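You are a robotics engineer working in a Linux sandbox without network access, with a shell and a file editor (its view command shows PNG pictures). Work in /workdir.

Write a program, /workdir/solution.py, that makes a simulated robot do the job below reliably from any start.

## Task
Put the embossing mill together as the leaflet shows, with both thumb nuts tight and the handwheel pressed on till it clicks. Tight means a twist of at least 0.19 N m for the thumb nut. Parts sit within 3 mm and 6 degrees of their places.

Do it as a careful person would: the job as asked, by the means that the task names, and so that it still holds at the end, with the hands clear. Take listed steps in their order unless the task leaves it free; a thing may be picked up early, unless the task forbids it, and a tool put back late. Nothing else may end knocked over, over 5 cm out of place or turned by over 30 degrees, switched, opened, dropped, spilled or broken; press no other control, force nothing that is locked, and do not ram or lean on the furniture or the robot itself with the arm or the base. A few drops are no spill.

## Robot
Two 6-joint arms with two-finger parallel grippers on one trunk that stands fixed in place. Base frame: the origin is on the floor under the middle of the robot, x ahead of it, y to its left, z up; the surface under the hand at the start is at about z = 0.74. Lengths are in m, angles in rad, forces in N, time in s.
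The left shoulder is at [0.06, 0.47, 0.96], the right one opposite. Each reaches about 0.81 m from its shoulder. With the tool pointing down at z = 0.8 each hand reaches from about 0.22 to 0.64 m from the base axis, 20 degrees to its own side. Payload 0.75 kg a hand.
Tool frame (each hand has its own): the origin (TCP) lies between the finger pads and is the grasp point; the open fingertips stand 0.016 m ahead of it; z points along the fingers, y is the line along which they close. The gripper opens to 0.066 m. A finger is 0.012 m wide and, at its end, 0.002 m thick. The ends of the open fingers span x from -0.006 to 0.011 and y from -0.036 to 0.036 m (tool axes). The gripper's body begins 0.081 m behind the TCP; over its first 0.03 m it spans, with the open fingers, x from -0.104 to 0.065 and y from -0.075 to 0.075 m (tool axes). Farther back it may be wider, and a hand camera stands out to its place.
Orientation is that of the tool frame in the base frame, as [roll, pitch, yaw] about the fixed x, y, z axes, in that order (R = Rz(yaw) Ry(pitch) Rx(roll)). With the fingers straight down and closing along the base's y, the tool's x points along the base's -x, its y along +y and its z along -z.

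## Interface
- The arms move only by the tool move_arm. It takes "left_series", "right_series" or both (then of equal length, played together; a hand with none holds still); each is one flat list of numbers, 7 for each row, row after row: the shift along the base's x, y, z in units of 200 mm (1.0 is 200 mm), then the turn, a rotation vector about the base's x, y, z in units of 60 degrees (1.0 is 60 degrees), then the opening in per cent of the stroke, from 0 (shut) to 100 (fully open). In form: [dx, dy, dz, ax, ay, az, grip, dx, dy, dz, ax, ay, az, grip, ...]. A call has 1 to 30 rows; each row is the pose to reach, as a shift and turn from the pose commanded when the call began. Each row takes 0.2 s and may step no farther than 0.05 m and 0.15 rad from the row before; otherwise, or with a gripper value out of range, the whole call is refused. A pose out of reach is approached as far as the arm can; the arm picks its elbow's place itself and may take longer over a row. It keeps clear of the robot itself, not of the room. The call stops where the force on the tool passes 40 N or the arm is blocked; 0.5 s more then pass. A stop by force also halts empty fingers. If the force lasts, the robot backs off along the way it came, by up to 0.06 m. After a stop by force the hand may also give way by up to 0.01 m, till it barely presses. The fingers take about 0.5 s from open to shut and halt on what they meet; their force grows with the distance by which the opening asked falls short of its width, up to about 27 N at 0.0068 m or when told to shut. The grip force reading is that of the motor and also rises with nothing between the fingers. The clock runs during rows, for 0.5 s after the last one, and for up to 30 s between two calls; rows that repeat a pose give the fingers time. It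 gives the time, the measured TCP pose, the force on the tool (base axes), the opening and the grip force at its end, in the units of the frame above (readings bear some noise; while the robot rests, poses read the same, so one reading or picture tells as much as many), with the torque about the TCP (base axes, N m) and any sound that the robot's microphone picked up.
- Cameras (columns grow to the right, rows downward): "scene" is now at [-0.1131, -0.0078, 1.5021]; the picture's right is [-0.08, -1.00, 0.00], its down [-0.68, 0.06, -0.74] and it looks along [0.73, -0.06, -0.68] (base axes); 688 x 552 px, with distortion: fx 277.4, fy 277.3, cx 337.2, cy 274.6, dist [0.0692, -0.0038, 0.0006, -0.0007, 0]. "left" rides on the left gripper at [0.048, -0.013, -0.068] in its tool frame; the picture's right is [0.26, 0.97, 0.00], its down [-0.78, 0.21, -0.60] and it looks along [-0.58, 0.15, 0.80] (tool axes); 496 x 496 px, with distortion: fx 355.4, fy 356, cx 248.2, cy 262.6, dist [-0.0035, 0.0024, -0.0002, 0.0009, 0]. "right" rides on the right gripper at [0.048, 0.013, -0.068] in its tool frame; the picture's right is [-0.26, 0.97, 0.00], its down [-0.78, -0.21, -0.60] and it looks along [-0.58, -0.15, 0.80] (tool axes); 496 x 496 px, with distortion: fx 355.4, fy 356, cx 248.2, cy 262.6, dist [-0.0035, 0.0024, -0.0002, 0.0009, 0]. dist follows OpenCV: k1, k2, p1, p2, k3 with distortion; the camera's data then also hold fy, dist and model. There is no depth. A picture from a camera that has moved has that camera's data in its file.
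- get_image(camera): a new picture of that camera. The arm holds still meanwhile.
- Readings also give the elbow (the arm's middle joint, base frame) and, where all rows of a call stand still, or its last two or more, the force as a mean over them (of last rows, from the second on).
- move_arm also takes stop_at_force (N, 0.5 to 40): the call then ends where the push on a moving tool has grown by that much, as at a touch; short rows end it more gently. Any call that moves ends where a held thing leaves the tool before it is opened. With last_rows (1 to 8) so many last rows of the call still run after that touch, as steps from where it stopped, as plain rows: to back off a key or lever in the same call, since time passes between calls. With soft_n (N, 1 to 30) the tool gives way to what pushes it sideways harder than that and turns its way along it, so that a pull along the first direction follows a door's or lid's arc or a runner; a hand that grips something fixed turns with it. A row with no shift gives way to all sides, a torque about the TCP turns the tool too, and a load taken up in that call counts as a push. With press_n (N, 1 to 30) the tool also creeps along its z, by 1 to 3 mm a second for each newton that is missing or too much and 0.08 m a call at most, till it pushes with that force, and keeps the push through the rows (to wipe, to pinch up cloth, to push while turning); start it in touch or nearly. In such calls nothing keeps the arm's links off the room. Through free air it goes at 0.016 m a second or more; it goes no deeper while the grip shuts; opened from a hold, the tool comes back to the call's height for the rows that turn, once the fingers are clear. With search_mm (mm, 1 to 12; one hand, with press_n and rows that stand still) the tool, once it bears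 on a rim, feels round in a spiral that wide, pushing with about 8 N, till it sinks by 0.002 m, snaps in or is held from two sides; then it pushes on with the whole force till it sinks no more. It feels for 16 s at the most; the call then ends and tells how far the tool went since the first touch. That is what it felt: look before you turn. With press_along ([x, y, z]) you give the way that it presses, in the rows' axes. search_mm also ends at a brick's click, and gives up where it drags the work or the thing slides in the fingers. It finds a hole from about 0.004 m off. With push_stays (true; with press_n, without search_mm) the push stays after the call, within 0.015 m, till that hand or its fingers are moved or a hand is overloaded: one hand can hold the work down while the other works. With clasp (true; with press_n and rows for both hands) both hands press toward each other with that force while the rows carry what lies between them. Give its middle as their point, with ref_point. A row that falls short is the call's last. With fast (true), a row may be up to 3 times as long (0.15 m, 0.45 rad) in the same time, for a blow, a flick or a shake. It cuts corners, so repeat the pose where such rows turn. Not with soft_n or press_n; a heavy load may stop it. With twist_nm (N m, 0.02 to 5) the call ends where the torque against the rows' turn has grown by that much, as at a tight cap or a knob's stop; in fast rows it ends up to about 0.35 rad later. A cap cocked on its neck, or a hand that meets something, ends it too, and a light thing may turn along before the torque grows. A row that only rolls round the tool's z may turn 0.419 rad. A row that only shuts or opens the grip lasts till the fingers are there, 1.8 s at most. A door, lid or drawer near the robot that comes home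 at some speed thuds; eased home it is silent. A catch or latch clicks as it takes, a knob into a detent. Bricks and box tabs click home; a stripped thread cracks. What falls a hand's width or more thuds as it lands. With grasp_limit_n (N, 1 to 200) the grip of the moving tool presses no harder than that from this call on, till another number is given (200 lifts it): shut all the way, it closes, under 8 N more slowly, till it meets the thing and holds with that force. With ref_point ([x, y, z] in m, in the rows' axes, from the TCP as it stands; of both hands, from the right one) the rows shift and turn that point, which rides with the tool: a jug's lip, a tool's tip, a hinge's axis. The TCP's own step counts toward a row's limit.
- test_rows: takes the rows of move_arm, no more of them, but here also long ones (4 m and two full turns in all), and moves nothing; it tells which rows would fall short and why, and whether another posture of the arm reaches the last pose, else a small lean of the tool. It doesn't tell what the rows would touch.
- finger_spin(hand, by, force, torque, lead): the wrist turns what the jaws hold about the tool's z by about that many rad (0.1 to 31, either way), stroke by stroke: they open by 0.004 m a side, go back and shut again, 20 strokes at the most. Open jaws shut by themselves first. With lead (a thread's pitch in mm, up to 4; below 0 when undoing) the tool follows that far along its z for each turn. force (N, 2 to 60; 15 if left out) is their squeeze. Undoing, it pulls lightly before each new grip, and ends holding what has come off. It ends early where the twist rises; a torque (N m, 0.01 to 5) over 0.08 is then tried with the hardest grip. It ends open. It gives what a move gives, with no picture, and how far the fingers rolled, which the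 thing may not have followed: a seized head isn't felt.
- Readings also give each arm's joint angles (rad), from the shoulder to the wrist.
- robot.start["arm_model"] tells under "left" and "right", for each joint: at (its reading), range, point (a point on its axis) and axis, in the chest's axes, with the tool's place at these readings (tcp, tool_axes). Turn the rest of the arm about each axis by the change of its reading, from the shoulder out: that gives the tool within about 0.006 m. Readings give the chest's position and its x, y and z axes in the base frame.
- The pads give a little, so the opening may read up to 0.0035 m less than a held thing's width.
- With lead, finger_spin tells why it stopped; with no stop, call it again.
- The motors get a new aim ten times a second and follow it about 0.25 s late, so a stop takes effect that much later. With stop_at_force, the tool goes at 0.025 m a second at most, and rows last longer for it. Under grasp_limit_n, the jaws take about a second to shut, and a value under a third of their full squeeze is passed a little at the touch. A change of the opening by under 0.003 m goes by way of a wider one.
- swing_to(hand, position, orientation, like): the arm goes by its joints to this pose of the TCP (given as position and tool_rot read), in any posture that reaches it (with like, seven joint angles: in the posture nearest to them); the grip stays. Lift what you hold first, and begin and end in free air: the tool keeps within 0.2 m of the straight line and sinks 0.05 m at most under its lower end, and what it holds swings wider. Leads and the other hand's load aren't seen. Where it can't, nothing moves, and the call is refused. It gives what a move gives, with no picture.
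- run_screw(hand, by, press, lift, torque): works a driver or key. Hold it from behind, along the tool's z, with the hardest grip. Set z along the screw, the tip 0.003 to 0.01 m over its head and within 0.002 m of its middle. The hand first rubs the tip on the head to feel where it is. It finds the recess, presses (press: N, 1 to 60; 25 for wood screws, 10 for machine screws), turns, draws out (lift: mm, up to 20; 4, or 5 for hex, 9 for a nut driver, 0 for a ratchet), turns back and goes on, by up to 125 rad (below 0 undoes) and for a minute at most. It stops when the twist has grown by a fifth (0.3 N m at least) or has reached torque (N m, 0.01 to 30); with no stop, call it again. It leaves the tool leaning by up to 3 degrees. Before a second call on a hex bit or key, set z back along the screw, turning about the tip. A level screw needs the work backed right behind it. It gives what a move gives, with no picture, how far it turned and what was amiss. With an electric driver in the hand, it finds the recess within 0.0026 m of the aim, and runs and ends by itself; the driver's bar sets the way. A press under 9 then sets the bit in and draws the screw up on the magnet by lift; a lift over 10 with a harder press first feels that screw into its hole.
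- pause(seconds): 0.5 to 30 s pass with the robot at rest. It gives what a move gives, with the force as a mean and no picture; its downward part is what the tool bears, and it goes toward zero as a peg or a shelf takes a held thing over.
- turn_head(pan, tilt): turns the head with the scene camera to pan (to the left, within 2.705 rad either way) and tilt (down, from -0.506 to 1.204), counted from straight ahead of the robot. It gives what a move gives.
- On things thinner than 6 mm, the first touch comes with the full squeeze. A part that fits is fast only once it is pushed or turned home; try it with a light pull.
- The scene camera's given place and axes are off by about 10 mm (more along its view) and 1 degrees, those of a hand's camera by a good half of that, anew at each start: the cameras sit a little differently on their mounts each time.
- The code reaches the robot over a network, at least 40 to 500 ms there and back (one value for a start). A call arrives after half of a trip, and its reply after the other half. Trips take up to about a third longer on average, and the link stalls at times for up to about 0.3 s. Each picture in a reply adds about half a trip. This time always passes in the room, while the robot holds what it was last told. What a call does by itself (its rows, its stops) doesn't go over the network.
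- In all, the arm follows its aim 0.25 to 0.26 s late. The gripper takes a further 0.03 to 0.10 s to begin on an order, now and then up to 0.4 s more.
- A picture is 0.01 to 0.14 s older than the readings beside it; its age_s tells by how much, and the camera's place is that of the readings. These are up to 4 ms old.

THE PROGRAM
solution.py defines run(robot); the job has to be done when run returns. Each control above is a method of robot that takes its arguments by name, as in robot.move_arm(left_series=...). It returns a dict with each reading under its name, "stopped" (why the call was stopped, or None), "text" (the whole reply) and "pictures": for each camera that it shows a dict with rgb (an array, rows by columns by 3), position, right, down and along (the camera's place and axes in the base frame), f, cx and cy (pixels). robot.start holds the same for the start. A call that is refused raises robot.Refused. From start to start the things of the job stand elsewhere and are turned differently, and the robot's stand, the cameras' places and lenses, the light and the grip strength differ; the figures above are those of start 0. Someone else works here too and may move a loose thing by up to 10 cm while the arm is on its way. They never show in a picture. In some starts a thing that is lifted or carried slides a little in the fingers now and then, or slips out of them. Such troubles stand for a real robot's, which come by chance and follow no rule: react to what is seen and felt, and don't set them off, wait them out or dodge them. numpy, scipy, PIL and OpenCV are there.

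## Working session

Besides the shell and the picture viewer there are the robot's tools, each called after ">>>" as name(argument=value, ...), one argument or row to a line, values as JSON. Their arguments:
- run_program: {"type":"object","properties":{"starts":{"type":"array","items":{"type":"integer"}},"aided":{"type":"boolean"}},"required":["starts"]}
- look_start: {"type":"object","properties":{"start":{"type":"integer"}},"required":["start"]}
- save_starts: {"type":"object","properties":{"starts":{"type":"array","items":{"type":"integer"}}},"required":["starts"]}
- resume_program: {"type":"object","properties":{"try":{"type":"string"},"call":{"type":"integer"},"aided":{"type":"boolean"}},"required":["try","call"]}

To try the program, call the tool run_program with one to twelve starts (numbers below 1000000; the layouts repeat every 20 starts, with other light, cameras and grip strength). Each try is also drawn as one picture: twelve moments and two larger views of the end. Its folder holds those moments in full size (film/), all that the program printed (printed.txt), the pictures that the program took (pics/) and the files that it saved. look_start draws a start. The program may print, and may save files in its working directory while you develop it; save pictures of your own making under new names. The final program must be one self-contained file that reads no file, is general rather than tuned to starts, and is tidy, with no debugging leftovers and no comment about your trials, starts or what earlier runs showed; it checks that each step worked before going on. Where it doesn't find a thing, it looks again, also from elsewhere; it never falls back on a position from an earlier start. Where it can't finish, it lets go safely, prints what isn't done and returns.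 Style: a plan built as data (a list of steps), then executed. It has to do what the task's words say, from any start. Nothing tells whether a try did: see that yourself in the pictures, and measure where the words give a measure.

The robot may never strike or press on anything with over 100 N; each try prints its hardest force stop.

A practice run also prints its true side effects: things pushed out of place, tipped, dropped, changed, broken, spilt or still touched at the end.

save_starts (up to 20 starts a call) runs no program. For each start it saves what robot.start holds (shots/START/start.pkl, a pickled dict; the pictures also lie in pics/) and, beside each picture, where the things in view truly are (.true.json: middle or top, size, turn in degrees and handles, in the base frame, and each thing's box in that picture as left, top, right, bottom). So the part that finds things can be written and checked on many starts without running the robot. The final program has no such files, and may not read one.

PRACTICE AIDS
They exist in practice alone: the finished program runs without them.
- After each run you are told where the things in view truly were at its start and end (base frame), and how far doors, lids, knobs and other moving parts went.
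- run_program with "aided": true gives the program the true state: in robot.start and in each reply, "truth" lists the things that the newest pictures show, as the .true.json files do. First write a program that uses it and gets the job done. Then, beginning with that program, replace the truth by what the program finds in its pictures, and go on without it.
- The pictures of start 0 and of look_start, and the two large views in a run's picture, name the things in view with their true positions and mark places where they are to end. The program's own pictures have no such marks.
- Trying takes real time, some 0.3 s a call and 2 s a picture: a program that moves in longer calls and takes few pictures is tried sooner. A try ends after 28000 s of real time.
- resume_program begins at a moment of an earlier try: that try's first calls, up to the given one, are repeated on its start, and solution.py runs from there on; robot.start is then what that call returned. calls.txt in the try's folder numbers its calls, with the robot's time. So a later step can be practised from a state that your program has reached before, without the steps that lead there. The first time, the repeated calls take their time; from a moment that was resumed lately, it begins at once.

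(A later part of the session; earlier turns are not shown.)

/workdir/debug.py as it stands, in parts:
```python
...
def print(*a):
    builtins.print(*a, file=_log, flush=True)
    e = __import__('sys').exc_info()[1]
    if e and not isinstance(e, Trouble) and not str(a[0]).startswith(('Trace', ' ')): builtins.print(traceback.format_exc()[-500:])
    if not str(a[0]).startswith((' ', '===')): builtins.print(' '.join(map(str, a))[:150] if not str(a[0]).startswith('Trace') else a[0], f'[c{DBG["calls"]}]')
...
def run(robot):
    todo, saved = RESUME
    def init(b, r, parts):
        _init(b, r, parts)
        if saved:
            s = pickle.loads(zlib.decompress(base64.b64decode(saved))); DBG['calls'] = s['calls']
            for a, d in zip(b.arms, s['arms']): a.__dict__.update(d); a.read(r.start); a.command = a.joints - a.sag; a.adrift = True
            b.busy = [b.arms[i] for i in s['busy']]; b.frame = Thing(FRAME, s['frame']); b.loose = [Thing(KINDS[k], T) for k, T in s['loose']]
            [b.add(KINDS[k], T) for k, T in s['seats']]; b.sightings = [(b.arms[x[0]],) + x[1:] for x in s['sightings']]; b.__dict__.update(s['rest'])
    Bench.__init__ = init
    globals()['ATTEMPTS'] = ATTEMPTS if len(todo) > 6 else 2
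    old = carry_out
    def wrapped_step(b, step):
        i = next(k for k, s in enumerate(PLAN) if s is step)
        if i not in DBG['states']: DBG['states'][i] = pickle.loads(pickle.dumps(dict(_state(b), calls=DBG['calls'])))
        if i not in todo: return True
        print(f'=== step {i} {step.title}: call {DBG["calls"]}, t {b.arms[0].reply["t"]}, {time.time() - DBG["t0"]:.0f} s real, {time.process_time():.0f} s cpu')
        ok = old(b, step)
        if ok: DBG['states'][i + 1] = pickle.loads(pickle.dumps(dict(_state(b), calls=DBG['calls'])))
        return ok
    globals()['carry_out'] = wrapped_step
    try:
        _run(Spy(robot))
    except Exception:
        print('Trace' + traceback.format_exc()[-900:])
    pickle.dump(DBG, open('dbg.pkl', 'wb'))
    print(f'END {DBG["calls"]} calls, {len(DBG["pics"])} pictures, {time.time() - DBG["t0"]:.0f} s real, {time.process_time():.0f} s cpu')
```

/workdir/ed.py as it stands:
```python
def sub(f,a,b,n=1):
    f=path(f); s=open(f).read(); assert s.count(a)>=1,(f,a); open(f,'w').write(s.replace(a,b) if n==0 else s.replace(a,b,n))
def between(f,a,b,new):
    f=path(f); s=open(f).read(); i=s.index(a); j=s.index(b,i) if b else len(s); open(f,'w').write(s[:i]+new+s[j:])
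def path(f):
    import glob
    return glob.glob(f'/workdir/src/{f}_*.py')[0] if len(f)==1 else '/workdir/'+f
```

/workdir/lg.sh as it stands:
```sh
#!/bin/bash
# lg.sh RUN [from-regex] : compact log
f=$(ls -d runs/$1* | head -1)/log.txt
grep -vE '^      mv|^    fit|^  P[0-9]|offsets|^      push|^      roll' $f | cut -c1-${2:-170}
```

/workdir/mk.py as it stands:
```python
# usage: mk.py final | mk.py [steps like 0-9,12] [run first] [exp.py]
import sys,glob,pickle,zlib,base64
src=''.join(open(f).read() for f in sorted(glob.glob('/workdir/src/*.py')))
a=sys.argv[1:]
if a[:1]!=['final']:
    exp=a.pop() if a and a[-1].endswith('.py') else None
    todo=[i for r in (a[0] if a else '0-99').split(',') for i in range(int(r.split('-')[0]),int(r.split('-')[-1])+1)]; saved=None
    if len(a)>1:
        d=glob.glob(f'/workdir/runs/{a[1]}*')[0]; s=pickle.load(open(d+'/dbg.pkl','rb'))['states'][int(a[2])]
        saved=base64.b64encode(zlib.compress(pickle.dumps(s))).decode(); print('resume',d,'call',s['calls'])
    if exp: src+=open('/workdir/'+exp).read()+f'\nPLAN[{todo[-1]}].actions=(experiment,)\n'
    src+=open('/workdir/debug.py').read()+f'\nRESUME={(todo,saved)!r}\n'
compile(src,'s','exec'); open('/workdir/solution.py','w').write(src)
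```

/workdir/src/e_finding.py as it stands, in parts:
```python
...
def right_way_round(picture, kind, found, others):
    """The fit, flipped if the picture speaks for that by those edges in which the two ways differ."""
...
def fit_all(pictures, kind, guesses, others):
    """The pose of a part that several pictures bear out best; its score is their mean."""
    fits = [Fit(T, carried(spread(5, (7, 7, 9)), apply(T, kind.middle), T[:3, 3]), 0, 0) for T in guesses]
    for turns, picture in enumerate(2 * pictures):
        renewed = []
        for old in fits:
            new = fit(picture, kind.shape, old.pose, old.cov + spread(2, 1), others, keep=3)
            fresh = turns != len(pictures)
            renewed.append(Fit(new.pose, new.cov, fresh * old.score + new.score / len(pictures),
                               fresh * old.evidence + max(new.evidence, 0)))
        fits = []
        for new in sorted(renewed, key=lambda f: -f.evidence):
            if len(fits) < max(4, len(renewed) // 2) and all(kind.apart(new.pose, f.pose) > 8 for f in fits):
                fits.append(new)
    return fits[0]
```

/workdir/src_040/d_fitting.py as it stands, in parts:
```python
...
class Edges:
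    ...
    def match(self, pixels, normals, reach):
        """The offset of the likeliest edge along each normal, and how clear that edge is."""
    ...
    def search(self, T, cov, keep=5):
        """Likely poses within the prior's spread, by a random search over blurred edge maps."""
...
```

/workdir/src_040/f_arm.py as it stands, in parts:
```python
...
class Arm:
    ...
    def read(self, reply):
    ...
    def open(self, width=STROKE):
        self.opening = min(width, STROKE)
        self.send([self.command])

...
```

```bash
cd /workdir; python3 - <<'E'
from ed import *
sub('e',"""                fits.append(new)
    return fits[0]""","""                fits.append(new)
    return right_way_round(pictures[-1], kind, fits[0], others) if pictures else fits[0]""")
E
cat > t37.py <<'E'
import glob,re
for d in sorted(glob.glob('runs/03[67]*')+glob.glob('runs/04*')):
    L=open(d+'/log.txt').read().split('\n')
    for i,l in enumerate(L):
        m=re.match(r' pick thumb nut at \[ *(6\S+) +(\S+) +(\S+) *\] by (\w+) cost (\S+) grip \[(.*)\] leans (.*)',l)
        if m:
            seg=[]
            for x in L[i+1:]:
                if x.startswith((' pick','===')): break
                seg.append(x)
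            k=next((j for j,x in enumerate(seg) if x.startswith('   shut')),None)
            if k is None: continue
            err=re.search(r'err \[(.*?)\] F (\[.*?\])',seg[k-1]); lost=[x for x in seg[k:k+14] if 'left the tool' in x or 'not to be seen in' in x]
            fits=[re.search(r'(0\.\d+) e\S+ d\[(.*?)\]',x) for x in seg[k:k+9] if 'fit thumb' in x]
            print(d[5:8]+'/'+d[14:],m[1][:3],m[2][:4],m[7],'err',' '.join(err[1].split()[:3]),err[2],'w%.1f'%float(seg[k].split()[1]),'LOST' if lost else '', ' '.join(fits[-1][2].split()) if fits else '')
E
python3 t37.py
```

```text
036/15 664 -298 [20, 20] err 1.02 0.64 2.29 [-4.2, -0.8, 0.1] w22.2  0.35 0.13 0.64 0.07 0.06 -0.
036/15 664 -235 [20, 20] err -0.4 -1.28 -1.48 [-0.8, -0.5, 1.8] w22.2  -0.27 -0.05 -0.37 0.03 0.19 0.02
036/16 675 -290 [20, 20] err 1.15 0.41 1.03 [1.5, 0.7, 1.3] w22.3  0.27 0.1 -0.16 0.01 0.08 -0.
036/16 676 -227 [35, 35] err -0.14 -0.34 -0.2 [-5.2, -2.1, 1.5] w23.9  -0.21 -0.07 0.15 -0.15 0.03 0.04
036/17 666 -296 [20, 20] err -1.56 0.96 -2.8 [0.4, 0.4, 1.0] w22.2  -0.28 -0.12 -0.18 -0.03 0.22 -0.01
036/17 665 -234 [20, 20] err -0.24 -0.95 -2.81 [9.7, 4.4, -1.3] w22.5  -0.5 -0.25 0.44 -0.13 0.26 -0.02
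036/18 678 -293 [20, 20] err -0.46 0.04 -1.47 [-8.1, -1.9, 1.4] w22.3  0.33 0.06 0.15 -0.04 0.22 -0.01
036/18 677 -231 [35, 35] err 0.47 0.93 1.13 [1.9, 0.9, 1.2] w23.5  -0.3 -0.13 0.64 0.46 -0.4 0.01
036/19 666 -299 [20, 20] err 1.88 -1.45 1.11 [-3.1, -1.6, 1.3] w22.4  0.06 0.03 0.25 0.07 0.75 -0.01
036/19 667 -237 [35, 35] err 0.59 -0.16 -1.19 [7.0, 4.2, -4.0] w23.6  0.21 -0.07 0.46 0.39 0.4 -0.03
036/20 664 -300 [20, 20] err 2.02 0.98 1.72 [-2.9, -1.1, -1.0] w22.4  0.42 0.2 0.73 0.01 0.4 -0.01
036/20 664 -238 [20, 20] err -0.83 -0.07 -0.17 [-2.4, -1.0, -2.1] w22.1  0.84 0.37 1.96 0.02 0.25 0.01
036/21 677 -288 [20, 20] err 0.24 0.12 -0.69 [2.6, 0.0, 1.5] w22.6  0.18 0.07 -0.23 0.12 0.05 -0.
036/21 677 -225 [35, 35] err -0.38 0.57 -0.07 [-0.5, 0.2, 0.7] w23.8  -0.69 -0.61 0.26 -0.92 0.66 0.04
037/22 666 -301 [20, 20] err 0.14 0.33 0.76 [-0.3, 0.1, 0.2] w22.4 LOST 0.36 0.17 0.11 0.01 0.41 0.
037/22 666 -239 [20, 20] err 0.64 -0.65 0.36 [8.9, 2.9, -1.7] w22.4  -0.03 0.02 0.48 -0.01 0.48 -0.
037/24 672 -301 [20, 20] err 0.61 0.03 0.68 [1.2, 0.2, 1.9] w22.3  0.12 -0. -0.05 -0.11 0.28 -0.
037/24 673 -239 [35, 35] err 1.1 -0.33 0.79 [-0.4, -0.2, -2.5] w23.6 LOST 
037/24 660 -233 [39, 0] err 0.32 0.4 0.64 [-4.6, -1.9, 2.7] w23.9  1.62 0.22 -0.44 -0.03 -1.37 -0.1
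037/25 663 -297 [20, 20] err -0.92 1.91 -2.27 [3.7, 1.0, 1.4] w22.4  0.66 0.17 -0.1 -0.53 -0.01 0.01
037/25 662 -235 [20, 20] err 2.96 1.36 0.62 [4.4, 2.0, 0.6] w22.3  0.17 0.03 0.65 -0.35 0.86 0.02
037/26 673 -290 [20, 20] err -1.09 0.45 -0.31 [-6.8, -1.1, -0.1] w22.2  1.52 0.57 0.27 -0.24 -0.15 0.02
037/26 673 -227 [35, 35] err 0.13 -1.21 -0.19 [1.8, 1.1, 0.7] w23.0  -0.32 0.22 0.81 -0.13 -0.89 0.06
037/27 659 -295 [20, 20] err -0.64 -0.17 -1.26 [3.4, 0.2, 1.3] w22.2  1.32 0.93 -0.21 0.52 -0.31 0.03
037/27 660 -232 [20, 20] err -0.05 -0.53 -0.96 [-4.1, -1.4, 1.4] w22.6  0.45 0.25 -0.01 -0.14 -0.06 0.03
037/28 660 -308 [20, 20] err 0.46 -1.89 -1.14 [1.6, 0.1, -1.2] w24.0  0.24 0.44 0.03 -0.14 0.12 0.04
037/28 661 -245 [20, 20] err 0.5 0.6 0.21 [6.1, 1.4, -1.7] w22.2  0.7 0.24 0.03 0.01 0.37 -0.
037/34 664 -296 [20, 20] err 0.07 0.51 -0.16 [-3.0, -1.0, 1.5] w22.2  0.59 0.18 -0.13 -0.13 0.37 -0.01
037/34 664 -234 [20, 20] err 0.5 0.27 -0.12 [-6.5, -2.4, 2.0] w22.3  0.26 0.03 0.21 -0.24 0.48 0.
040/29 671 -294 [35, 35] err 0.7 0.2 0.18 [-7.8, -3.3, 1.9] w22.4  -0.15 -0.04 0.75 -0.02 0.29 -0.
040/29 670 -231 [35, 35] err 0.32 0.15 -0.05 [-6.2, -4.2, 1.8] w23.7  0.04 0.1 0.23 -0.03 0.64 0.02
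040/30 674 -301 [20, 20] err -1.28 0.12 -2.71 [7.3, 2.4, -3.7] w22.4 LOST -0.89 -0.38 -0.15 -0.18 0.62 -0.03
040/30 676 -238 [35, 35] err -0.29 -0.66 -2.2 [6.1, 4.1, -2.2] w23.4  -0.81 0.24 0.75 0.21 1.15 0.01
040/31 664 -293 [20, 20] err 0.45 0.2 0.61 [-7.8, -2.1, 0.4] w22.4  0.23 0.05 0.12 -0.23 0.36 0.
040/31 664 -231 [20, 20] err -0.08 -0.94 -1.5 [-0.8, 0.6, -0.9] w22.5  1.65 0.66 3.36 0.03 -0.01 -0.
040/32 667 -294 [20, 20] err 0.42 -0.68 -0.96 [2.5, 1.3, -1.7] w22.2  -0.21 -0.11 0.06 -0.14 0.27 -0.
040/32 666 -232 [35, 35] err -0.4 -1.3 -2.01 [-2.2, -0.5, 1.4] w23.4  -0.29 -0.07 0.37 0.27 0.34 -0.06
040/33 676 -288 [35, 35] err 0.5 0.09 -0.22 [-0.9, 0.3, 0.8] w22.2 LOST 
040/33 676 -226 [35, 35] err -0.42 -0.18 -0.29 [2.6, 1.3, -1.7] w23.6  0.42 0.22 0.56 -0.24 -0.32 -0.01
040/33 689 -290 [30, 0] err 1.32 0.55 1.5 [2.0, 1.6, 5.9] w23.5  0.14 -0.25 -0.47 0.58 0.24 0.51
040/41 676 -286 [20, 20] err -0.32 -0.72 -0.27 [0.9, 0.2, 0.0] w22.3  -0.03 0.02 -0.2 0.06 0.09 0.
040/41 676 -224 [35, 35] err -0.57 0.43 -1.52 [-1.8, -1.0, 1.1] w23.6  -0.31 -0.22 0.75 -1.01 0.74 0.04
040/43 679 -298 [20, 20] err 0.45 -0.46 -0.59 [-9.2, -1.8, 1.3] w22.1  0.11 0.03 -0.18 0.07 0.06 -0.01
040/43 679 -236 [35, 35] err -0.13 0.78 0.39 [-1.0, 0.5, 1.5] w23.5  -0.42 -0.48 0.68 -1.21 0.82 0.02
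040/54 665 -297 [20, 20] err -0.5 2.43 0.02 [-5.1, -2.0, 1.8] w22.4  0.73 0.2 0.45 -0.39 0.2 0.
040/54 666 -234 [20, 20] err 0.24 0.53 1.07 [0.7, 0.4, 2.5] w22.3  -0.07 -0.08 0.16 -0.1 0.29 -0.01
```

```bash
cd /workdir; sed -n 815,822p runs/040_start33/calls.txt | cut -c1-150; python3 mk.py 11-14 040_start33 11; sed -i "s/globals()\['ATTEMPTS'\] = ATTEMPTS if len(todo) > 6 else 2//" solution.py debug.py; python3 -c "compile(open('solution.py').read(),'s','exec')"
```

```text
815 1306.7 s swing_to
816 1307.7 s move_arm
817 1311.1 s move_arm
818 1311.2 s get_image
819 1313.8 s move_arm
820 1317.2 s move_arm
821 1317.3 s get_image
822 1319.1 s move_arm
resume /workdir/runs/040_start33 call 740
```

>>> resume_program(
  try="040_start33",
  call=817,
)

```text
start 33: the program ran to its end; ended at 2445 s after 856 calls; force stops 0; side effects: none; picture: runs/041_start33/film.png
truly, at the start (base frame, m): mill frame middle [0.594, -0.064, 0.797], turned -96.0 degrees; rubber roller middle [0.675, 0.188, 0.764], turned 179.0 degrees; brass roller middle [0.605, 0.178, 0.764], turned 179.0 degrees; bronze bearing middle [0.495, -0.225, 0.762], turned -90.0 degrees; pressure block middle [0.495, -0.34, 0.76], turned -90.0 degrees; clamp bar middle [0.58, -0.23, 0.758], turned -90.0 degrees; feed table middle [0.508, 0.244, 0.758], turned -91.0 degrees; bronze bearing middle [0.495, -0.282, 0.762], turned -90.0 degrees; pressure block middle [0.495, -0.397, 0.76], turned -90.0 degrees; clamp bar middle [0.58, -0.285, 0.758], turned -90.0 degrees; feed table middle [0.507, 0.134, 0.758], turned -91.0 degrees; thumb nut middle [0.665, -0.232, 0.755], turned 90.0 degrees; thumb nut middle [0.665, -0.294, 0.755], turned 90.0 degrees; handwheel middle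 [0.619, -0.381, 0.774], turned 0.0 degrees; bearing board middle [0.58, -0.31, 0.749], turned -90.0 degrees
truly, at the end (base frame, m): mill frame middle [0.32, -0.019, 0.797], turned -65.0 degrees; rubber roller middle [0.32, -0.019, 0.78], turned 25.0 degrees; brass roller middle [0.325, -0.027, 0.812], turned -155.0 degrees; bronze bearing middle [0.344, -0.069, 0.799], turned -65.0 degrees; pressure block middle [0.343, -0.068, 0.824], turned 115.0 degrees; clamp bar middle [0.343, -0.069, 0.84], turned 115.0 degrees; feed table middle [0.275, -0.04, 0.791], turned 115.0 degrees; bronze bearing middle [0.297, 0.031, 0.799], turned 115.0 degrees; pressure block middle [0.297, 0.031, 0.824], turned 115.0 degrees; clamp bar middle [0.297, 0.031, 0.84], turned 116.0 degrees; feed table middle [0.365, 0.002, 0.791], turned 114.0 degrees; thumb nut middle [0.317, 0.04, 0.852], turned -38.0 degrees; thumb nut middle [0.363, -0.06, 0.852], turned -76.0 degrees; handwheel middle [0.354, -0.09, 0.812], turned -155.0 degrees; bearing board middle [0.579, -0.31, 0.749], turned -90.0 degrees; roller board middle [0.576, 0.191, 0.747], turned -90.0 degrees
thumb nut by the handwheel: the thumb nut has slid too far in the fingers [c864]
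feed table by the studs: the feed table does not go in [c1228]
feed table by the studs: the feed table does not go in [c1377]
The mill is put together. [c1596]
END 1596 calls, 113 pictures, 1617 s real, 107 s cpu [c1596]
```

```bash
cd /workdir; ./lg.sh 041 150 | head -150
```

```text
=== step 11 thumb nut by the handwheel: call 740, t 1311.1, 717 s real, 2 s cpu
 pick thumb nut at [ 689.15 -290.3   756.91] by right cost 6.5 grip [ 0.  13.  12.4] leans [30, 0]
   fit_all 0.63
   examine thumb nut True at [ 331.38 -227.59  741.94] up [ 0.06 -0.03 -1.  ]
   loose 41 calls [('thumb nut', 331, -228, 742, 180)]
 pick thumb nut at [ 331.38 -227.59  741.94] by right cost 7.8 grip [ 0.   -7.41 -3.22] leans [43, 38]
   shut 22.3 29.0
   fit_all 0.53
   examine thumb nut True at [ 325.67 -224.87  747.79] up [-0.99  0.01  0.1 ]
   loose 13 calls [('thumb nut', 326, -225, 748, 159)]
 pick thumb nut at [ 325.67 -224.87  747.79] by right cost 8.0 grip [  0.   -12.89  15.07] leans [45, 38]
   shut 22.2 28.8
 pick thumb nut at [ 329.53 -230.04  748.11] by right cost 0.9 grip [ 0.  -3.4 21. ] leans [5, 0]
   shut 22.5 28.6
   => along 25.16 (25.4) aside 1.79 off [-0.19 -1.79 25.16 -0.85 -1.06 -0.13]
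thumb nut by the handwheel: the thumb nut has slid too far in the fingers
 pick thumb nut at [ 290.14 -300.1   747.52] by right cost 1.9 grip [ 0.  -3.4 21. ] leans [0, 0]
   shut 23.5 29.1
   => along 22.97 (23.1) aside 2.44 off [-1.77 -1.62 22.97 -0.81 -0.43  0.38]
   => along 19.84 (19.9) aside 1.97 off [ 1.47  1.21 19.84  0.04  0.34 -0.25]
   => along 20.27 (20.3) aside 0.27 off [-0.22  0.02 20.27  0.23 -0.2  -0.11]
   feel_in (13, 7) True in 9 steps, F [1.2 0.2 0.6]
   => along 6.90 (7.0) aside 0.35 off [ 0.15 -0.11  6.9   0.22  0.68  0.49]
   shut 23.8 12.6
   inspect 6.2 (6.2) score 0.65 frame [327.22 -14.37] -64.1
   shut 22.700000000000003 11.3
   inspect 5.4 (5.4) score 0.64 frame [327.69 -14.39] -64.2
   shut 22.8 11.0
   inspect 4.4 (4.5) score 0.66 frame [327.   -14.23] -64.1
   shut 22.700000000000003 10.8
   inspect 3.6 (3.7) score 0.67 frame [327.14 -14.22] -64.1
   shut 22.700000000000003 10.0
   inspect 2.7 (2.7) score 0.65 frame [327.3  -14.28] -64.1
   shut 22.700000000000003 10.5
   inspect 1.8 (1.9) score 0.64 frame [327.21 -14.34] -64.1
   shut 22.5 29.4
   inspect 1.1 (1.1) score 0.65 frame [327.16 -14.25] -64.1
   shut 22.4 28.6
   inspect -0.2 (-0.1) score 0.68 frame [324.65 -14.93] -64.2
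   shut 23.7 29.0
   inspect 0.0 (0.1) score 0.71 frame [324.67 -14.33] -64.2
=== step 12 feed table by the studs: call 1048, t 1820.0, 1099 s real, 60 s cpu
 pick feed table at [517.41 136.44 751.01] by left cost 3.7 grip [ 0.   -7.43 17.07] leans [15, 15]
 pick feed table at [503.13 141.95 756.88] by left cost 3.7 grip [ 0.   -7.43 17.07] leans [15, 15]
   shut 57.2 28.8
   => along 26.94 (27.1) aside 3.27 off [ 2.4  -2.09 26.94 -0.1   0.27 -0.22]
   => along 16.03 (16.2) aside 2.48 off [ 2.29  0.83 16.03  0.42 -0.46  0.22]
   => along 16.08 (16.2) aside 2.06 off [ 1.83 -0.05 16.08  0.01 -0.34 -0.61]
   => along 12.95 (13.0) aside 0.58 off [-0.47  0.1  12.95 -0.09  0.04  0.26]
   feel_in (6, 7) False in 26 steps, F [ 4.7 -6.6  6. ]
   => along 21.09 (21.3) aside 2.35 off [ 2.35  0.17 21.09  0.01 -0.46 -0.04]
   => along 13.25 (13.3) aside 0.60 off [ 0.23  0.33 13.25  0.23 -0.21  0.59]
   feel_in (6, 8) False in 26 steps, F [ 0.7 -1.3 11. ]
   => along 15.15 (15.3) aside 1.62 off [ 1.18 -0.89 15.15 -0.25 -0.12 -0.44]
   => along 11.55 (11.6) aside 1.21 off [-0.53 -1.09 11.55 -0.14  0.04 -0.01]
   => along 12.68 (12.7) aside 0.90 off [ 0.87  0.07 12.68  0.04  0.11  0.04]
   feel_in (6, 10) False in 26 steps, F [-6.   8.5 10.2]
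   => along 11.20 (11.4) aside 3.83 off [-3.76 -0.27 11.2  -0.57  0.39  0.22]
   => along 11.98 (12.1) aside 0.99 off [-0.88  0.17 11.98 -0.09  0.22  0.26]
   => along 11.95 (12.0) aside 0.70 off [ 0.46  0.48 11.95  0.11 -0.12  0.16]
   feel_in (6, 12) False in 26 steps, F [-2.9  4.7 13.4]
   => along 16.65 (16.9) aside 0.60 off [ 0.46  0.25 16.65 -0.17  0.57 -0.03]
feed table by the studs: the feed table does not go in
   => along 22.54 (22.8) aside 1.27 off [-0.78 -0.77 22.54  0.32 -0.52 -0.43]
   => along 13.31 (13.4) aside 0.54 off [ 0.44  0.17 13.31 -0.11 -0.24 -0.22]
   feel_in (6, 7) False in 26 steps, F [-5.2  7.   5.4]
   => along 17.33 (17.5) aside 1.21 off [ 0.62 -1.01 17.33 -0.51 -0.07 -0.16]
   => along 12.22 (12.3) aside 0.28 off [-0.2  -0.1  12.22 -0.27  0.02 -0.15]
   feel_in (6, 8) False in 26 steps, F [-5.8  8.9  8.5]
   => along 13.70 (13.8) aside 0.99 off [ 0.31  0.87 13.7   0.03 -0.16 -0.17]
   => along 14.39 (14.6) aside 2.16 off [ 1.95  0.71 14.39 -0.12 -0.47  0.27]
   => along 12.06 (12.1) aside 0.60 off [-0.51  0.02 12.06 -0.02  0.05  0.22]
   feel_in (6, 10) False in 26 steps, F [-5.9  8.4  9.9]
   => along 16.86 (16.9) aside 1.08 off [-0.87 -0.5  16.86 -0.05 -0.11  0.21]
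   => along 12.50 (12.8) aside 0.94 off [ 0.74  0.46 12.5   0.08 -0.6   0.29]
   feel_in (6, 12) False in 26 steps, F [-5.1  8.3 13.7]
   => along 17.56 (17.7) aside 1.37 off [-0.69 -1.15 17.56 -0.32  0.31  0.17]
feed table by the studs: the feed table does not go in
   fit_all 0.31
   examine feed table False at [373.12 -19.16 793.46] up [-0.03  0.02  1.  ]
   fit_all 0.78
   examine feed table True at [455.25  53.24 746.29] up [0.01 0.17 0.99]
   loose 10 calls [('feed table', 515, 248, 757, 90), ('feed table', 455, 53, 746, -30)]
 pick feed table at [455.25  53.24 746.29] by left cost 2.7 grip [ 0.    0.86 18.83] leans [5, 15]
   shut 57.1 29.2
   => along 29.77 (30.0) aside 2.48 off [-2.38  0.31 29.77  0.22 -0.61 -0.07]
   => along 9.47 (9.5) aside 2.59 off [-1.06  2.35  9.47  0.06  0.07  0.04]
   => along 13.58 (13.7) aside 0.66 off [ 0.02 -0.63 13.58 -0.29  0.01  0.1 ]
   feel_in (6, 7) True in 12 steps, F [-0.4  0.4  1.9]
   => along 0.74 (0.8) aside 1.54 off [ 0.42  1.35  0.74 -0.26 -0.16  0.29]
   inspect 0.4 (0.5) score 0.81 frame [324.4 -14.6] -64.2
=== step 13 feed table by the dowels: call 1459, t 2173.8, 1494 s real, 96 s cpu
 pick feed table at [515.16 247.62 757.3 ] by left cost 2.5 grip [ 0.   -6.13 17.67] leans [10, 10]
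 pick feed table at [503.2  253.14 755.59] by left cost 2.4 grip [ 0.   -6.13 17.67] leans [10, 10]
   shut 56.800000000000004 28.8
   => along 26.76 (27.0) aside 0.68 off [-0.31 -0.18 26.76  0.2  -0.46 -0.77]
   => along 11.95 (12.0) aside 0.40 off [-0.32  0.11 11.95 -0.15  0.05  0.14]
   feel_in (6, 7) True in 24 steps, F [-2.8  8.6  3.8]
   => along 0.44 (0.7) aside 2.04 off [-0.2   1.9   0.44  0.54  0.18  0.41]
   inspect 0.2 (0.4) score 0.77 frame [325.18 -15.79] -64.6
=== step 14 handwheel: call 1516, t 2173.8, 1548 s real, 101 s cpu
 pick handwheel at [ 629.24 -375.89  773.33] by right cost 1.3 grip [11.51  0.    9.45] leans [14, 14]
   shut 50.7 28.5
   => along 31.12 (31.3) aside 5.94 off [31.12  1.56  5.55  0.18 -0.65 -0.35]
   => along 19.82 (19.8) aside 1.48 off [19.82 -0.98 -0.96  0.28 -0.04 -0.06]
   => along 20.80 (20.8) aside 1.17 off [20.8   0.07 -1.1  -0.18  0.06  0.  ]
   => along 26.13 (26.3) aside 2.86 off [26.13  0.34 -2.81 -0.13 -0.04 -0.36]
   => along 20.09 (20.1) aside 0.47 off [20.09  0.3  -0.35  0.09 -0.14  0.03]
   reply move_arm ['heard: snap'] None
   inspect -0.3 (-0.0) score 0.68 frame [325.15 -15.38] -64.2
The mill is put together.
END 1596 calls, 113 pictures, 1617 s real, 107 s cpu
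```

```bash
cd /workdir; cat > t38.py <<'E'
import glob,re,sys
for d in sorted(glob.glob('runs/03[67]*')+glob.glob('runs/04*')):
    L=open(d+'/log.txt').read().split('\n'); step=None; out={}
    for i,l in enumerate(L):
        if m:=re.match(r'=== step (\d+)',l): step=int(m[1])
        if step in (12,13):
            o=out.setdefault(step,[])
            if m:=re.match(r' pick .* by (\w+) .*grip \[(.*)\] leans (.*)',l): o.append(f'<{m[1][0]} {m[3]}>') if not o or o[-1][0]!='<' else None
            if m:=re.match(r'   feel_in \S+ \S+ (\w+) in (\d+)',l): o.append(m[2] if m[1]=='True' else 'X')
            if (m:=re.match(r'   => along (\S+) .* off \[(.*)\]',l)) and float(m[1])<3: o.append('('+' '.join('%.1f'%float(x) for x in m[2].split())+')')
    if out: print(d[5:8]+'/'+d[14:],' | '.join(f'{k}: '+' '.join(v) for k,v in out.items()))
E
python3 t38.py; sed -n '/def plate_shape/,/return/p;/def frame_shape/,/return/p' src/c_models.py; grep -n "^PILLAR\|^HOUSING\|^POST" src/c_models.py
```

```text
036/15 12: <l [15, 15]> 11 (-0.0 -0.3 0.4 -0.1 0.1 -0.3) | 13: <l [10, 10]> 6 (-0.3 1.8 -0.2 -0.3 -0.1 0.1)
036/16 12: <l [15, 15]> 4 (-0.1 -1.8 0.5 -0.0 -0.3 -0.1) | 13: <l [10, 10]> X 22 (-0.2 1.8 0.3 0.2 0.0 0.4)
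036/17 12: <l [15, 15]> 14 (0.3 -0.5 0.1 0.0 -0.1 0.1) | 13: <l [10, 10]> 19 (-0.5 1.2 0.3 0.1 0.2 -0.3)
036/18 12: <l [15, 15]> X X 7 (0.3 -2.2 0.3 -0.2 -0.1 -0.1) | 13: <l [10, 10]> 5 (-0.7 1.8 0.2 0.5 0.2 0.8)
036/19 12: <l [15, 15]> 9 (0.0 -0.4 0.5 -0.1 0.1 -0.3) | 13: <l [10, 10]> X 14 (-0.0 1.7 0.2 0.2 -0.2 0.3)
036/20 12: <l [15, 15]> 24 (0.1 -2.0 0.4 -0.4 -0.1 -0.1) | 13: <l [10, 10]> 11 (0.0 1.7 0.2 0.2 0.0 0.2)
036/21 12: <l [10, 10]> 4 (-0.2 -1.8 0.3 0.1 0.1 -0.8) | 13: <l [10, 10]> 22 (-0.1 1.8 -0.0 0.1 0.1 0.5)
037/22 12: <l [15, 15]> 9 (0.1 -0.6 0.3 -0.2 -0.3 0.2) | 13: <l [10, 10]> 24 (-0.3 1.7 0.3 -0.1 0.1 0.4)
037/24 12: <l [15, 15]> 9 (-0.0 -0.6 0.2 -0.2 -0.2 -0.2) | 13: <l [10, 10]> 5 (0.4 1.8 0.2 0.1 0.1 -0.1)
037/25 12: <l [15, 15]> 12 (0.0 -0.5 0.3 -0.1 0.1 -0.2) | 13: <l [10, 10]> 8 (0.2 1.8 -0.3 -0.6 -0.3 -0.0)
037/26 12: <l [15, 15]> 23 (0.1 -2.0 0.4 -0.5 0.0 -0.3) | 13: <l [10, 10]> 20 (-0.2 1.4 0.1 0.1 0.0 -0.0)
037/27 12: <l [15, 15]> 10 (0.3 -0.9 0.4 -0.2 0.0 -0.1) | 13: <l [10, 10]> 7 (-0.1 1.0 0.1 -0.0 -0.1 0.2)
037/28 12: <l [15, 15]> 24 (0.1 -1.7 0.4 -0.5 -0.0 -0.3) | 13: <l [10, 10]> 24 (-0.1 1.9 0.3 0.3 0.2 0.7)
037/34 12: <l [15, 15]> 8 (0.1 -2.1 0.4 -0.3 -0.2 0.4) | 13: <l [10, 10]> 8 (-0.2 0.6 0.8 3.9 -0.3 0.3)
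040/29 12: <l [15, 15]> 5 (0.4 -0.4 0.1 -0.0 0.1 -0.2) | 13: <l [10, 10]> 20 (-0.1 0.3 0.1 0.2 -0.1 -0.1)
040/30 12: <l [15, 15]> 7 (-0.0 -2.0 0.4 -0.3 0.0 -0.2) | 13: <l [10, 10]> 21 (-0.3 1.8 0.3 0.3 0.2 0.4)
040/31 12: <l [15, 15]> 12 (-0.2 -0.4 0.4 -0.0 -0.1 -0.0) | 13: <l [10, 10]> 18 (-0.5 1.7 0.4 0.1 0.3 0.5)
040/32 12: <l [15, 15]> 6 (0.4 -1.9 0.1 -0.0 0.2 -0.0) | 13: <l [10, 10]> X 16 (-0.6 1.2 0.2 0.2 -0.0 -0.2)
040/41 12: <l [10, 10]> 13 (0.0 -0.2 0.2 -0.1 0.3 -0.1) | 13: <l [10, 10]> 19 (-0.3 1.4 -0.1 -0.0 -0.1 0.1)
040/43 12: <l [15, 15]> 11 (0.3 -0.7 0.4 -0.1 -0.4 0.1) | 13: <l [5, 5]> 21 (-0.1 1.8 0.2 0.1 -0.1 0.2)
040/54 12: <l [15, 15]> X X X X X 25 (-0.1 -2.0 0.3 -0.4 -0.1 -0.2) | 13: <r [11, 10]> 6 (0.9 2.0 -1.3 2.5 -0.2 0.2)
041/33 12: <l [15, 15]> X X X X X X X X <l [5, 15]> 12 (0.4 1.4 0.7 -0.3 -0.2 0.3) | 13: <l [10, 10]> 24 (-0.2 1.9 0.4 0.5 0.2 0.4)
def frame_shape():
    """The frame: x runs along the rollers to the handwheel's side, the studs stand at +y."""
    s = Shape(2.5)
    s.box((-74.3, 74.3), (-85.1, 85.1), (2.8, 13.9), GREEN)
    for sx in SIGNS:
        x = sx * HOUSING
        xs = (x - 6.95, x + 6.95)
        s.box(xs, (-32, 32), (13.9, 35), GREEN)
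        for sy in SIGNS:
            s.box(xs, (sy * 5.4, sy * 32), (35, 45), GREEN)
            s.box(xs, (sy * 10.4, sy * 32), (45, 93), GREEN)
            s.box(xs, (sy * 10.4, sy * 32), (93, POST_TOP), GREEN, top=(xs, (sy * 12.3, sy * 32)))
            pillar = np.array([sx * PILLAR[0], sy * PILLAR[1], 0])
            s.lathe(pillar, EZ, [(13.9, 8.1), (48, 8.1)], GREEN)
            s.lathe(pillar, EZ, [(48, 2.9), (52, 2.9), (54, 1.6)], STEEL)
        s.lathe(np.array([x, -POST, 0]), EZ, [(POST_TOP, 2.9), (102.5, 2.9), (105, 1.6)], STEEL)
        s.lathe(np.array([x, POST, 0]), EZ, [(POST_TOP, 2.9), (115, 2.9), (STUD_TOP, 2.2)], STEEL)
    return s.done()
def plate_shape(x, y, corner, holes, radius, stuff, bevel=0.0):
    s, faces = Shape(), []
    for z, less in ((0, 0), (8, bevel)):
        a, b = x - less, y - less
        half = [(a, b - corner), (a - corner, b), (corner - a, b), (-a, b - corner)]
        faces.append([(sign * u, sign * v, z) for sign in SIGNS for u, v in half])
        for hole in holes:
            s.circle((*hole, z), EZ, radius + less, mark=True)
    s.loft(*faces, stuff)
    return s.done()
6:HOUSING, POST, POST_TOP, STUD_TOP = 55.0, 22.0, 96.0, 116.0     # x of the housings, y of studs and dowels
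7:PILLAR = (17.0, 50.0)
```

```bash
cd /workdir; awk '/=== step 12/,/=== step 14/' runs/040_start30/log.txt | grep -v "^      mv" | cut -c1-170 | grep -v "^      push \[" | head -120
```

```text
=== step 12 feed table by the studs: call 815, t 1286.8, 1177 s real, 153 s cpu
 pick feed table at [522.09 138.88 753.61] by left cost 3.5 grip [ 0.   -7.43 17.07] leans [15, 15]
  P128 left call 820 tool [500.21 142.06 829.32] w 66.0
    fit feed table 0.92 e113 d[-3.83  2.17  3.83  0.06 -0.05  0.  ] sd[0.08 0.09 0.29 0.58 0.59 0.2 ]
  P129 left call 822 tool [503.41 143.18 791.39] w 66.0
    fit feed table 0.88 e107 d[-0.64 -0.1  -0.27  0.1  -0.11  0.06] sd[0.06 0.07 0.18 0.46 0.48 0.16]
   shut 57.1 24.1
  P130 left call 834 tool [512.65 142.38 896.32] w 57.1
    fit feed table 0.67 e59 d[ 0.27  0.11  0.09  0.01 -0.37  0.  ] sd[0.06 0.09 0.2  0.47 0.51 0.18]
    fit feed table 0.67 e60 d[ 0.29  0.12  0.17  0.05 -0.58  0.01] sd[0.07 0.09 0.22 0.47 0.56 0.17]
  P131 left call 838 tool [358.52  26.66 829.77] w 57.1
    fit mill frame 0.56 e17 d[-0.55 -0.58 -2.1  -0.03 -0.07 -0.05] sd[0.64 0.48 0.56 0.45 0.45 0.25]
    fit feed table 0.77 e74 d[-0.09  0.01  0.04  0.18  0.08  0.1 ] sd[0.06 0.07 0.15 0.6  0.33 0.15]
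    fit feed table 0.77 e74 d[-0.09  0.01  0.04  0.19  0.08  0.1 ] sd[0.06 0.07 0.16 0.64 0.35 0.15]
   => along 27.07 (27.2) aside 1.58 off [-1.48  0.56 27.07  0.    0.21 -0.02]
  P132 left call 840 tool [358.97  25.48 814.2 ] w 57.1
    fit mill frame 0.51 e14 d[ 0.02  0.66 -2.23  0.01 -0.03 -0.18] sd[0.58 0.42 0.5  0.44 0.45 0.25]
    fit feed table 0.76 e72 d[-0.    0.01 -0.01 -0.01  0.   -0.  ] sd[0.06 0.07 0.15 0.62 0.34 0.15]
    fit feed table 0.76 e72 d[-0.    0.01 -0.02 -0.01  0.   -0.  ] sd[0.06 0.08 0.16 0.68 0.35 0.15]
   => along 11.62 (11.7) aside 0.34 off [ 0.03 -0.25 11.62 -0.12  0.23  0.22]
      push    at [ 0.26 -0.42 10.47]
      push    at [ 0.43 -0.39  8.63]
      push    at [ 0.77 -0.24  7.15]
      push    at [ 0.58 -0.28  6.67]
      push    at [ 0.41 -0.37  6.26]
      push    at [-0.25 -0.36  3.86]
      push    at [-0.93 -0.29  0.53]
   feel_in (6, 7) True in 7 steps, F [-0.9  1.   2.7]
      push    at [-0.02 -0.52  0.33]
      push    at [ 0.05 -0.59  0.34]
  P133 left call 851 tool [358.72  25.31 802.91] w 57.1
    fit mill frame 0.53 e14 d[ 1.32  0.74 -2.37 -0.02 -0.11  0.12] sd[0.33 0.29 0.48 0.44 0.41 0.22]
    fit feed table 0.75 e72 d[-0.    0.04 -0.03 -0.04  0.01  0.01] sd[0.06 0.07 0.15 0.64 0.34 0.15]
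    fit feed table 0.75 e72 d[-0.    0.04 -0.03 -0.05  0.02  0.01] sd[0.06 0.08 0.16 0.7  0.35 0.15]
   => along 0.42 (0.5) aside 2.08 off [-0.03 -1.99  0.42 -0.28  0.   -0.25]
  P134 left call 856 tool [358.36  25.45 823.28] w 64.3
    fit mill frame 0.56 e20 d[-0.92 -1.22 -2.44 -0.11 -0.08  0.27] sd[0.33 0.25 0.49 0.36 0.32 0.23]
    fit feed table 0.80 e92 d[-0.3  -0.27 -0.21 -0.22 -0.44 -0.48] sd[0.07 0.08 0.23 0.77 0.51 0.18]
   inspect 0.2 (0.4) score 0.80 frame [314.33  -9.67] -52.0
=== step 13 feed table by the dowels: call 856, t 1292.1, 1226 s real, 157 s cpu
 pick feed table at [523.86 249.57 756.43] by left cost 2.5 grip [ 0.   -6.13 17.67] leans [10, 10]
  P135 left call 859 tool [541.54 250.3  834.22] w 64.3
    fit feed table 0.92 e115 d[-3.95  2.89 -0.25  0.05  0.01  0.31] sd[0.08 0.09 0.29 0.58 0.58 0.19]
  P136 left call 861 tool [531.47 250.85 794.37] w 64.3
    fit feed table 0.89 e109 d[-0.37 -0.2  -0.06  0.03 -0.05 -0.12] sd[0.07 0.07 0.2  0.48 0.44 0.16]
   shut 56.9 23.8
  P137 left call 871 tool [524.73 251.32 897.06] w 56.9
    fit feed table 0.72 e67 d[-0.27 -0.09 -0.16  0.16 -0.53  0.02] sd[0.08 0.08 0.2  0.46 0.44 0.17]
    fit feed table 0.73 e67 d[-0.24 -0.1  -0.29  0.22 -0.85  0.05] sd[0.07 0.07 0.18 0.46 0.4  0.17]
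  P138 left call 874 tool [268.73 -46.03 833.3 ] w 56.9
    fit mill frame 0.54 e17 d[-0.22 -0.69 -0.74 -0.03 -0.01 -0.25] sd[0.64 0.51 0.55 0.44 0.44 0.31]
    fit feed table 0.85 e107 d[ 0.06 -0.02  0.26  0.19 -0.34 -0.11] sd[0.05 0.07 0.15 0.46 0.33 0.12]
    fit feed table 0.85 e107 d[ 0.06 -0.01  0.31  0.31 -0.38 -0.12] sd[0.05 0.07 0.15 0.46 0.32 0.12]
   => along 28.39 (28.6) aside 1.77 off [ 0.59 -1.64 28.39  0.1  -0.57  0.07]
  P139 left call 876 tool [270.22 -44.68 817.36] w 56.9
    fit mill frame 0.51 e14 d[-0.99 -1.24 -0.75  0.03  0.08  0.09] sd[0.37 0.44 0.48 0.35 0.43 0.31]
    fit feed table 0.79 e96 d[-0.02  0.01 -0.05 -0.06 -0.1  -0.04] sd[0.06 0.07 0.17 0.48 0.38 0.12]
    fit feed table 0.79 e96 d[-0.02  0.   -0.05 -0.07 -0.1  -0.03] sd[0.06 0.07 0.19 0.5  0.39 0.12]
   => along 12.39 (12.5) aside 1.92 off [-0.29  1.86 12.39  0.2  -0.22 -0.11]
  P140 left call 883 tool [268.3  -45.03 815.8 ] w 56.9
    fit mill frame 0.54 e16 d[-0.2  -0.16 -0.86  0.07  0.05 -0.06] sd[0.34 0.44 0.47 0.36 0.44 0.3 ]
    fit feed table 0.82 e102 d[-0.   -0.    0.01  0.01 -0.07  0.  ] sd[0.05 0.06 0.16 0.47 0.35 0.12]
    fit feed table 0.82 e102 d[ 0.   -0.    0.02  0.02 -0.07  0.  ] sd[0.05 0.07 0.16 0.48 0.35 0.12]
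   => along 10.96 (11.1) aside 1.48 off [-1.36  0.34 10.96  0.    0.24 -0.23]
  P141 left call 886 tool [268.49 -46.24 816.09] w 56.9
    fit mill frame 0.54 e16 d[-0.03  0.49 -0.61  0.09  0.04  0.02] sd[0.37 0.43 0.47 0.39 0.43 0.3 ]
    fit feed table 0.82 e101 d[-0.   -0.   -0.02 -0.03  0.05  0.01] sd[0.05 0.07 0.15 0.46 0.34 0.12]
    fit feed table 0.82 e101 d[-0.   -0.   -0.03 -0.05  0.06  0.01] sd[0.05 0.07 0.16 0.48 0.34 0.12]
   => along 10.97 (11.1) aside 0.64 off [ 0.11 -0.59 10.97 -0.33 -0.12 -0.14]
      push    at [ 0.32 -0.62  9.88]
      push    at [ 0.8  -0.86  9.81]
      push    at [ 1.03 -1.15  9.23]
      push    at [ 0.12 -0.57  6.76]
      push    at [ 0.4  -0.68  6.79]
      push    at [ 0.35 -0.63  6.77]
      push    at [ 0.33 -0.61  6.83]
      push    at [ 0.33 -0.61  6.83]
      push    at [ 0.33 -0.61  6.83]
      push    at [ 0.38 -0.64  6.84]
      push    at [ 0.27 -0.57  6.84]
      push    at [ 0.27 -0.57  6.84]
      push    at [ 0.26 -0.57  6.88]
      push    at [ 0.37 -0.51  6.87]
      push    at [ 0.38 -0.51  6.87]
      push    at [ 0.35 -0.48  6.88]
      push    at [ 0.31 -0.45  7.04]
      push    at [-1.12  1.69  5.28]
      push    at [-1.22  1.64  3.5 ]
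      push    at [-1.16  1.58  3.41]
      push    at [-0.71  1.46 -0.02]
   feel_in (6, 7) True in 21 steps, F [-2.7  6.4  1.7]
      push    at [0.   1.43 0.04]
      push    at [0.08 1.37 0.02]
  P142 left call 911 tool [269.97 -45.19 805.08] w 56.9
    fit mill frame 0.56 e16 d[-0.05 -0.62 -0.88  0.02 -0.01 -0.18] sd[0.29 0.34 0.41 0.32 0.44 0.23]
    fit feed table 0.77 e93 d[-0.01  0.03  0.03 -0.03 -0.12  0.01] sd[0.06 0.07 0.18 0.51 0.39 0.13]
    fit feed table 0.77 e93 d[-0.01  0.03  0.04  0.   -0.13  0.01] sd[0.06 0.07 0.18 0.53 0.39 0.13]
   => along 0.31 (0.4) aside 1.97 off [-0.28  1.81  0.31  0.26  0.19  0.37]
  P143 left call 916 tool [270.21 -44.65 827.25] w 64.1
    fit mill frame 0.55 e20 d[ 1.83  1.27 -0.67  0.07 -0.17 -0.15] sd[0.35 0.3  0.43 0.35 0.33 0.28]
    fit feed table 0.84 e99 d[ 0.01  0.24 -0.37 -0.29 -0.25  0.4 ] sd[0.07 0.09 0.23 0.67 0.48 0.18]
   inspect -0.1 (0.1) score 0.84 frame [314.73 -10.69] -52.5
=== step 14 handwheel: call 916, t 1292.1, 1293 s real, 163 s cpu
```

```bash
cd /workdir; python3 v.py 040_start30 132 133 141 142
```

```text
(no output)
```

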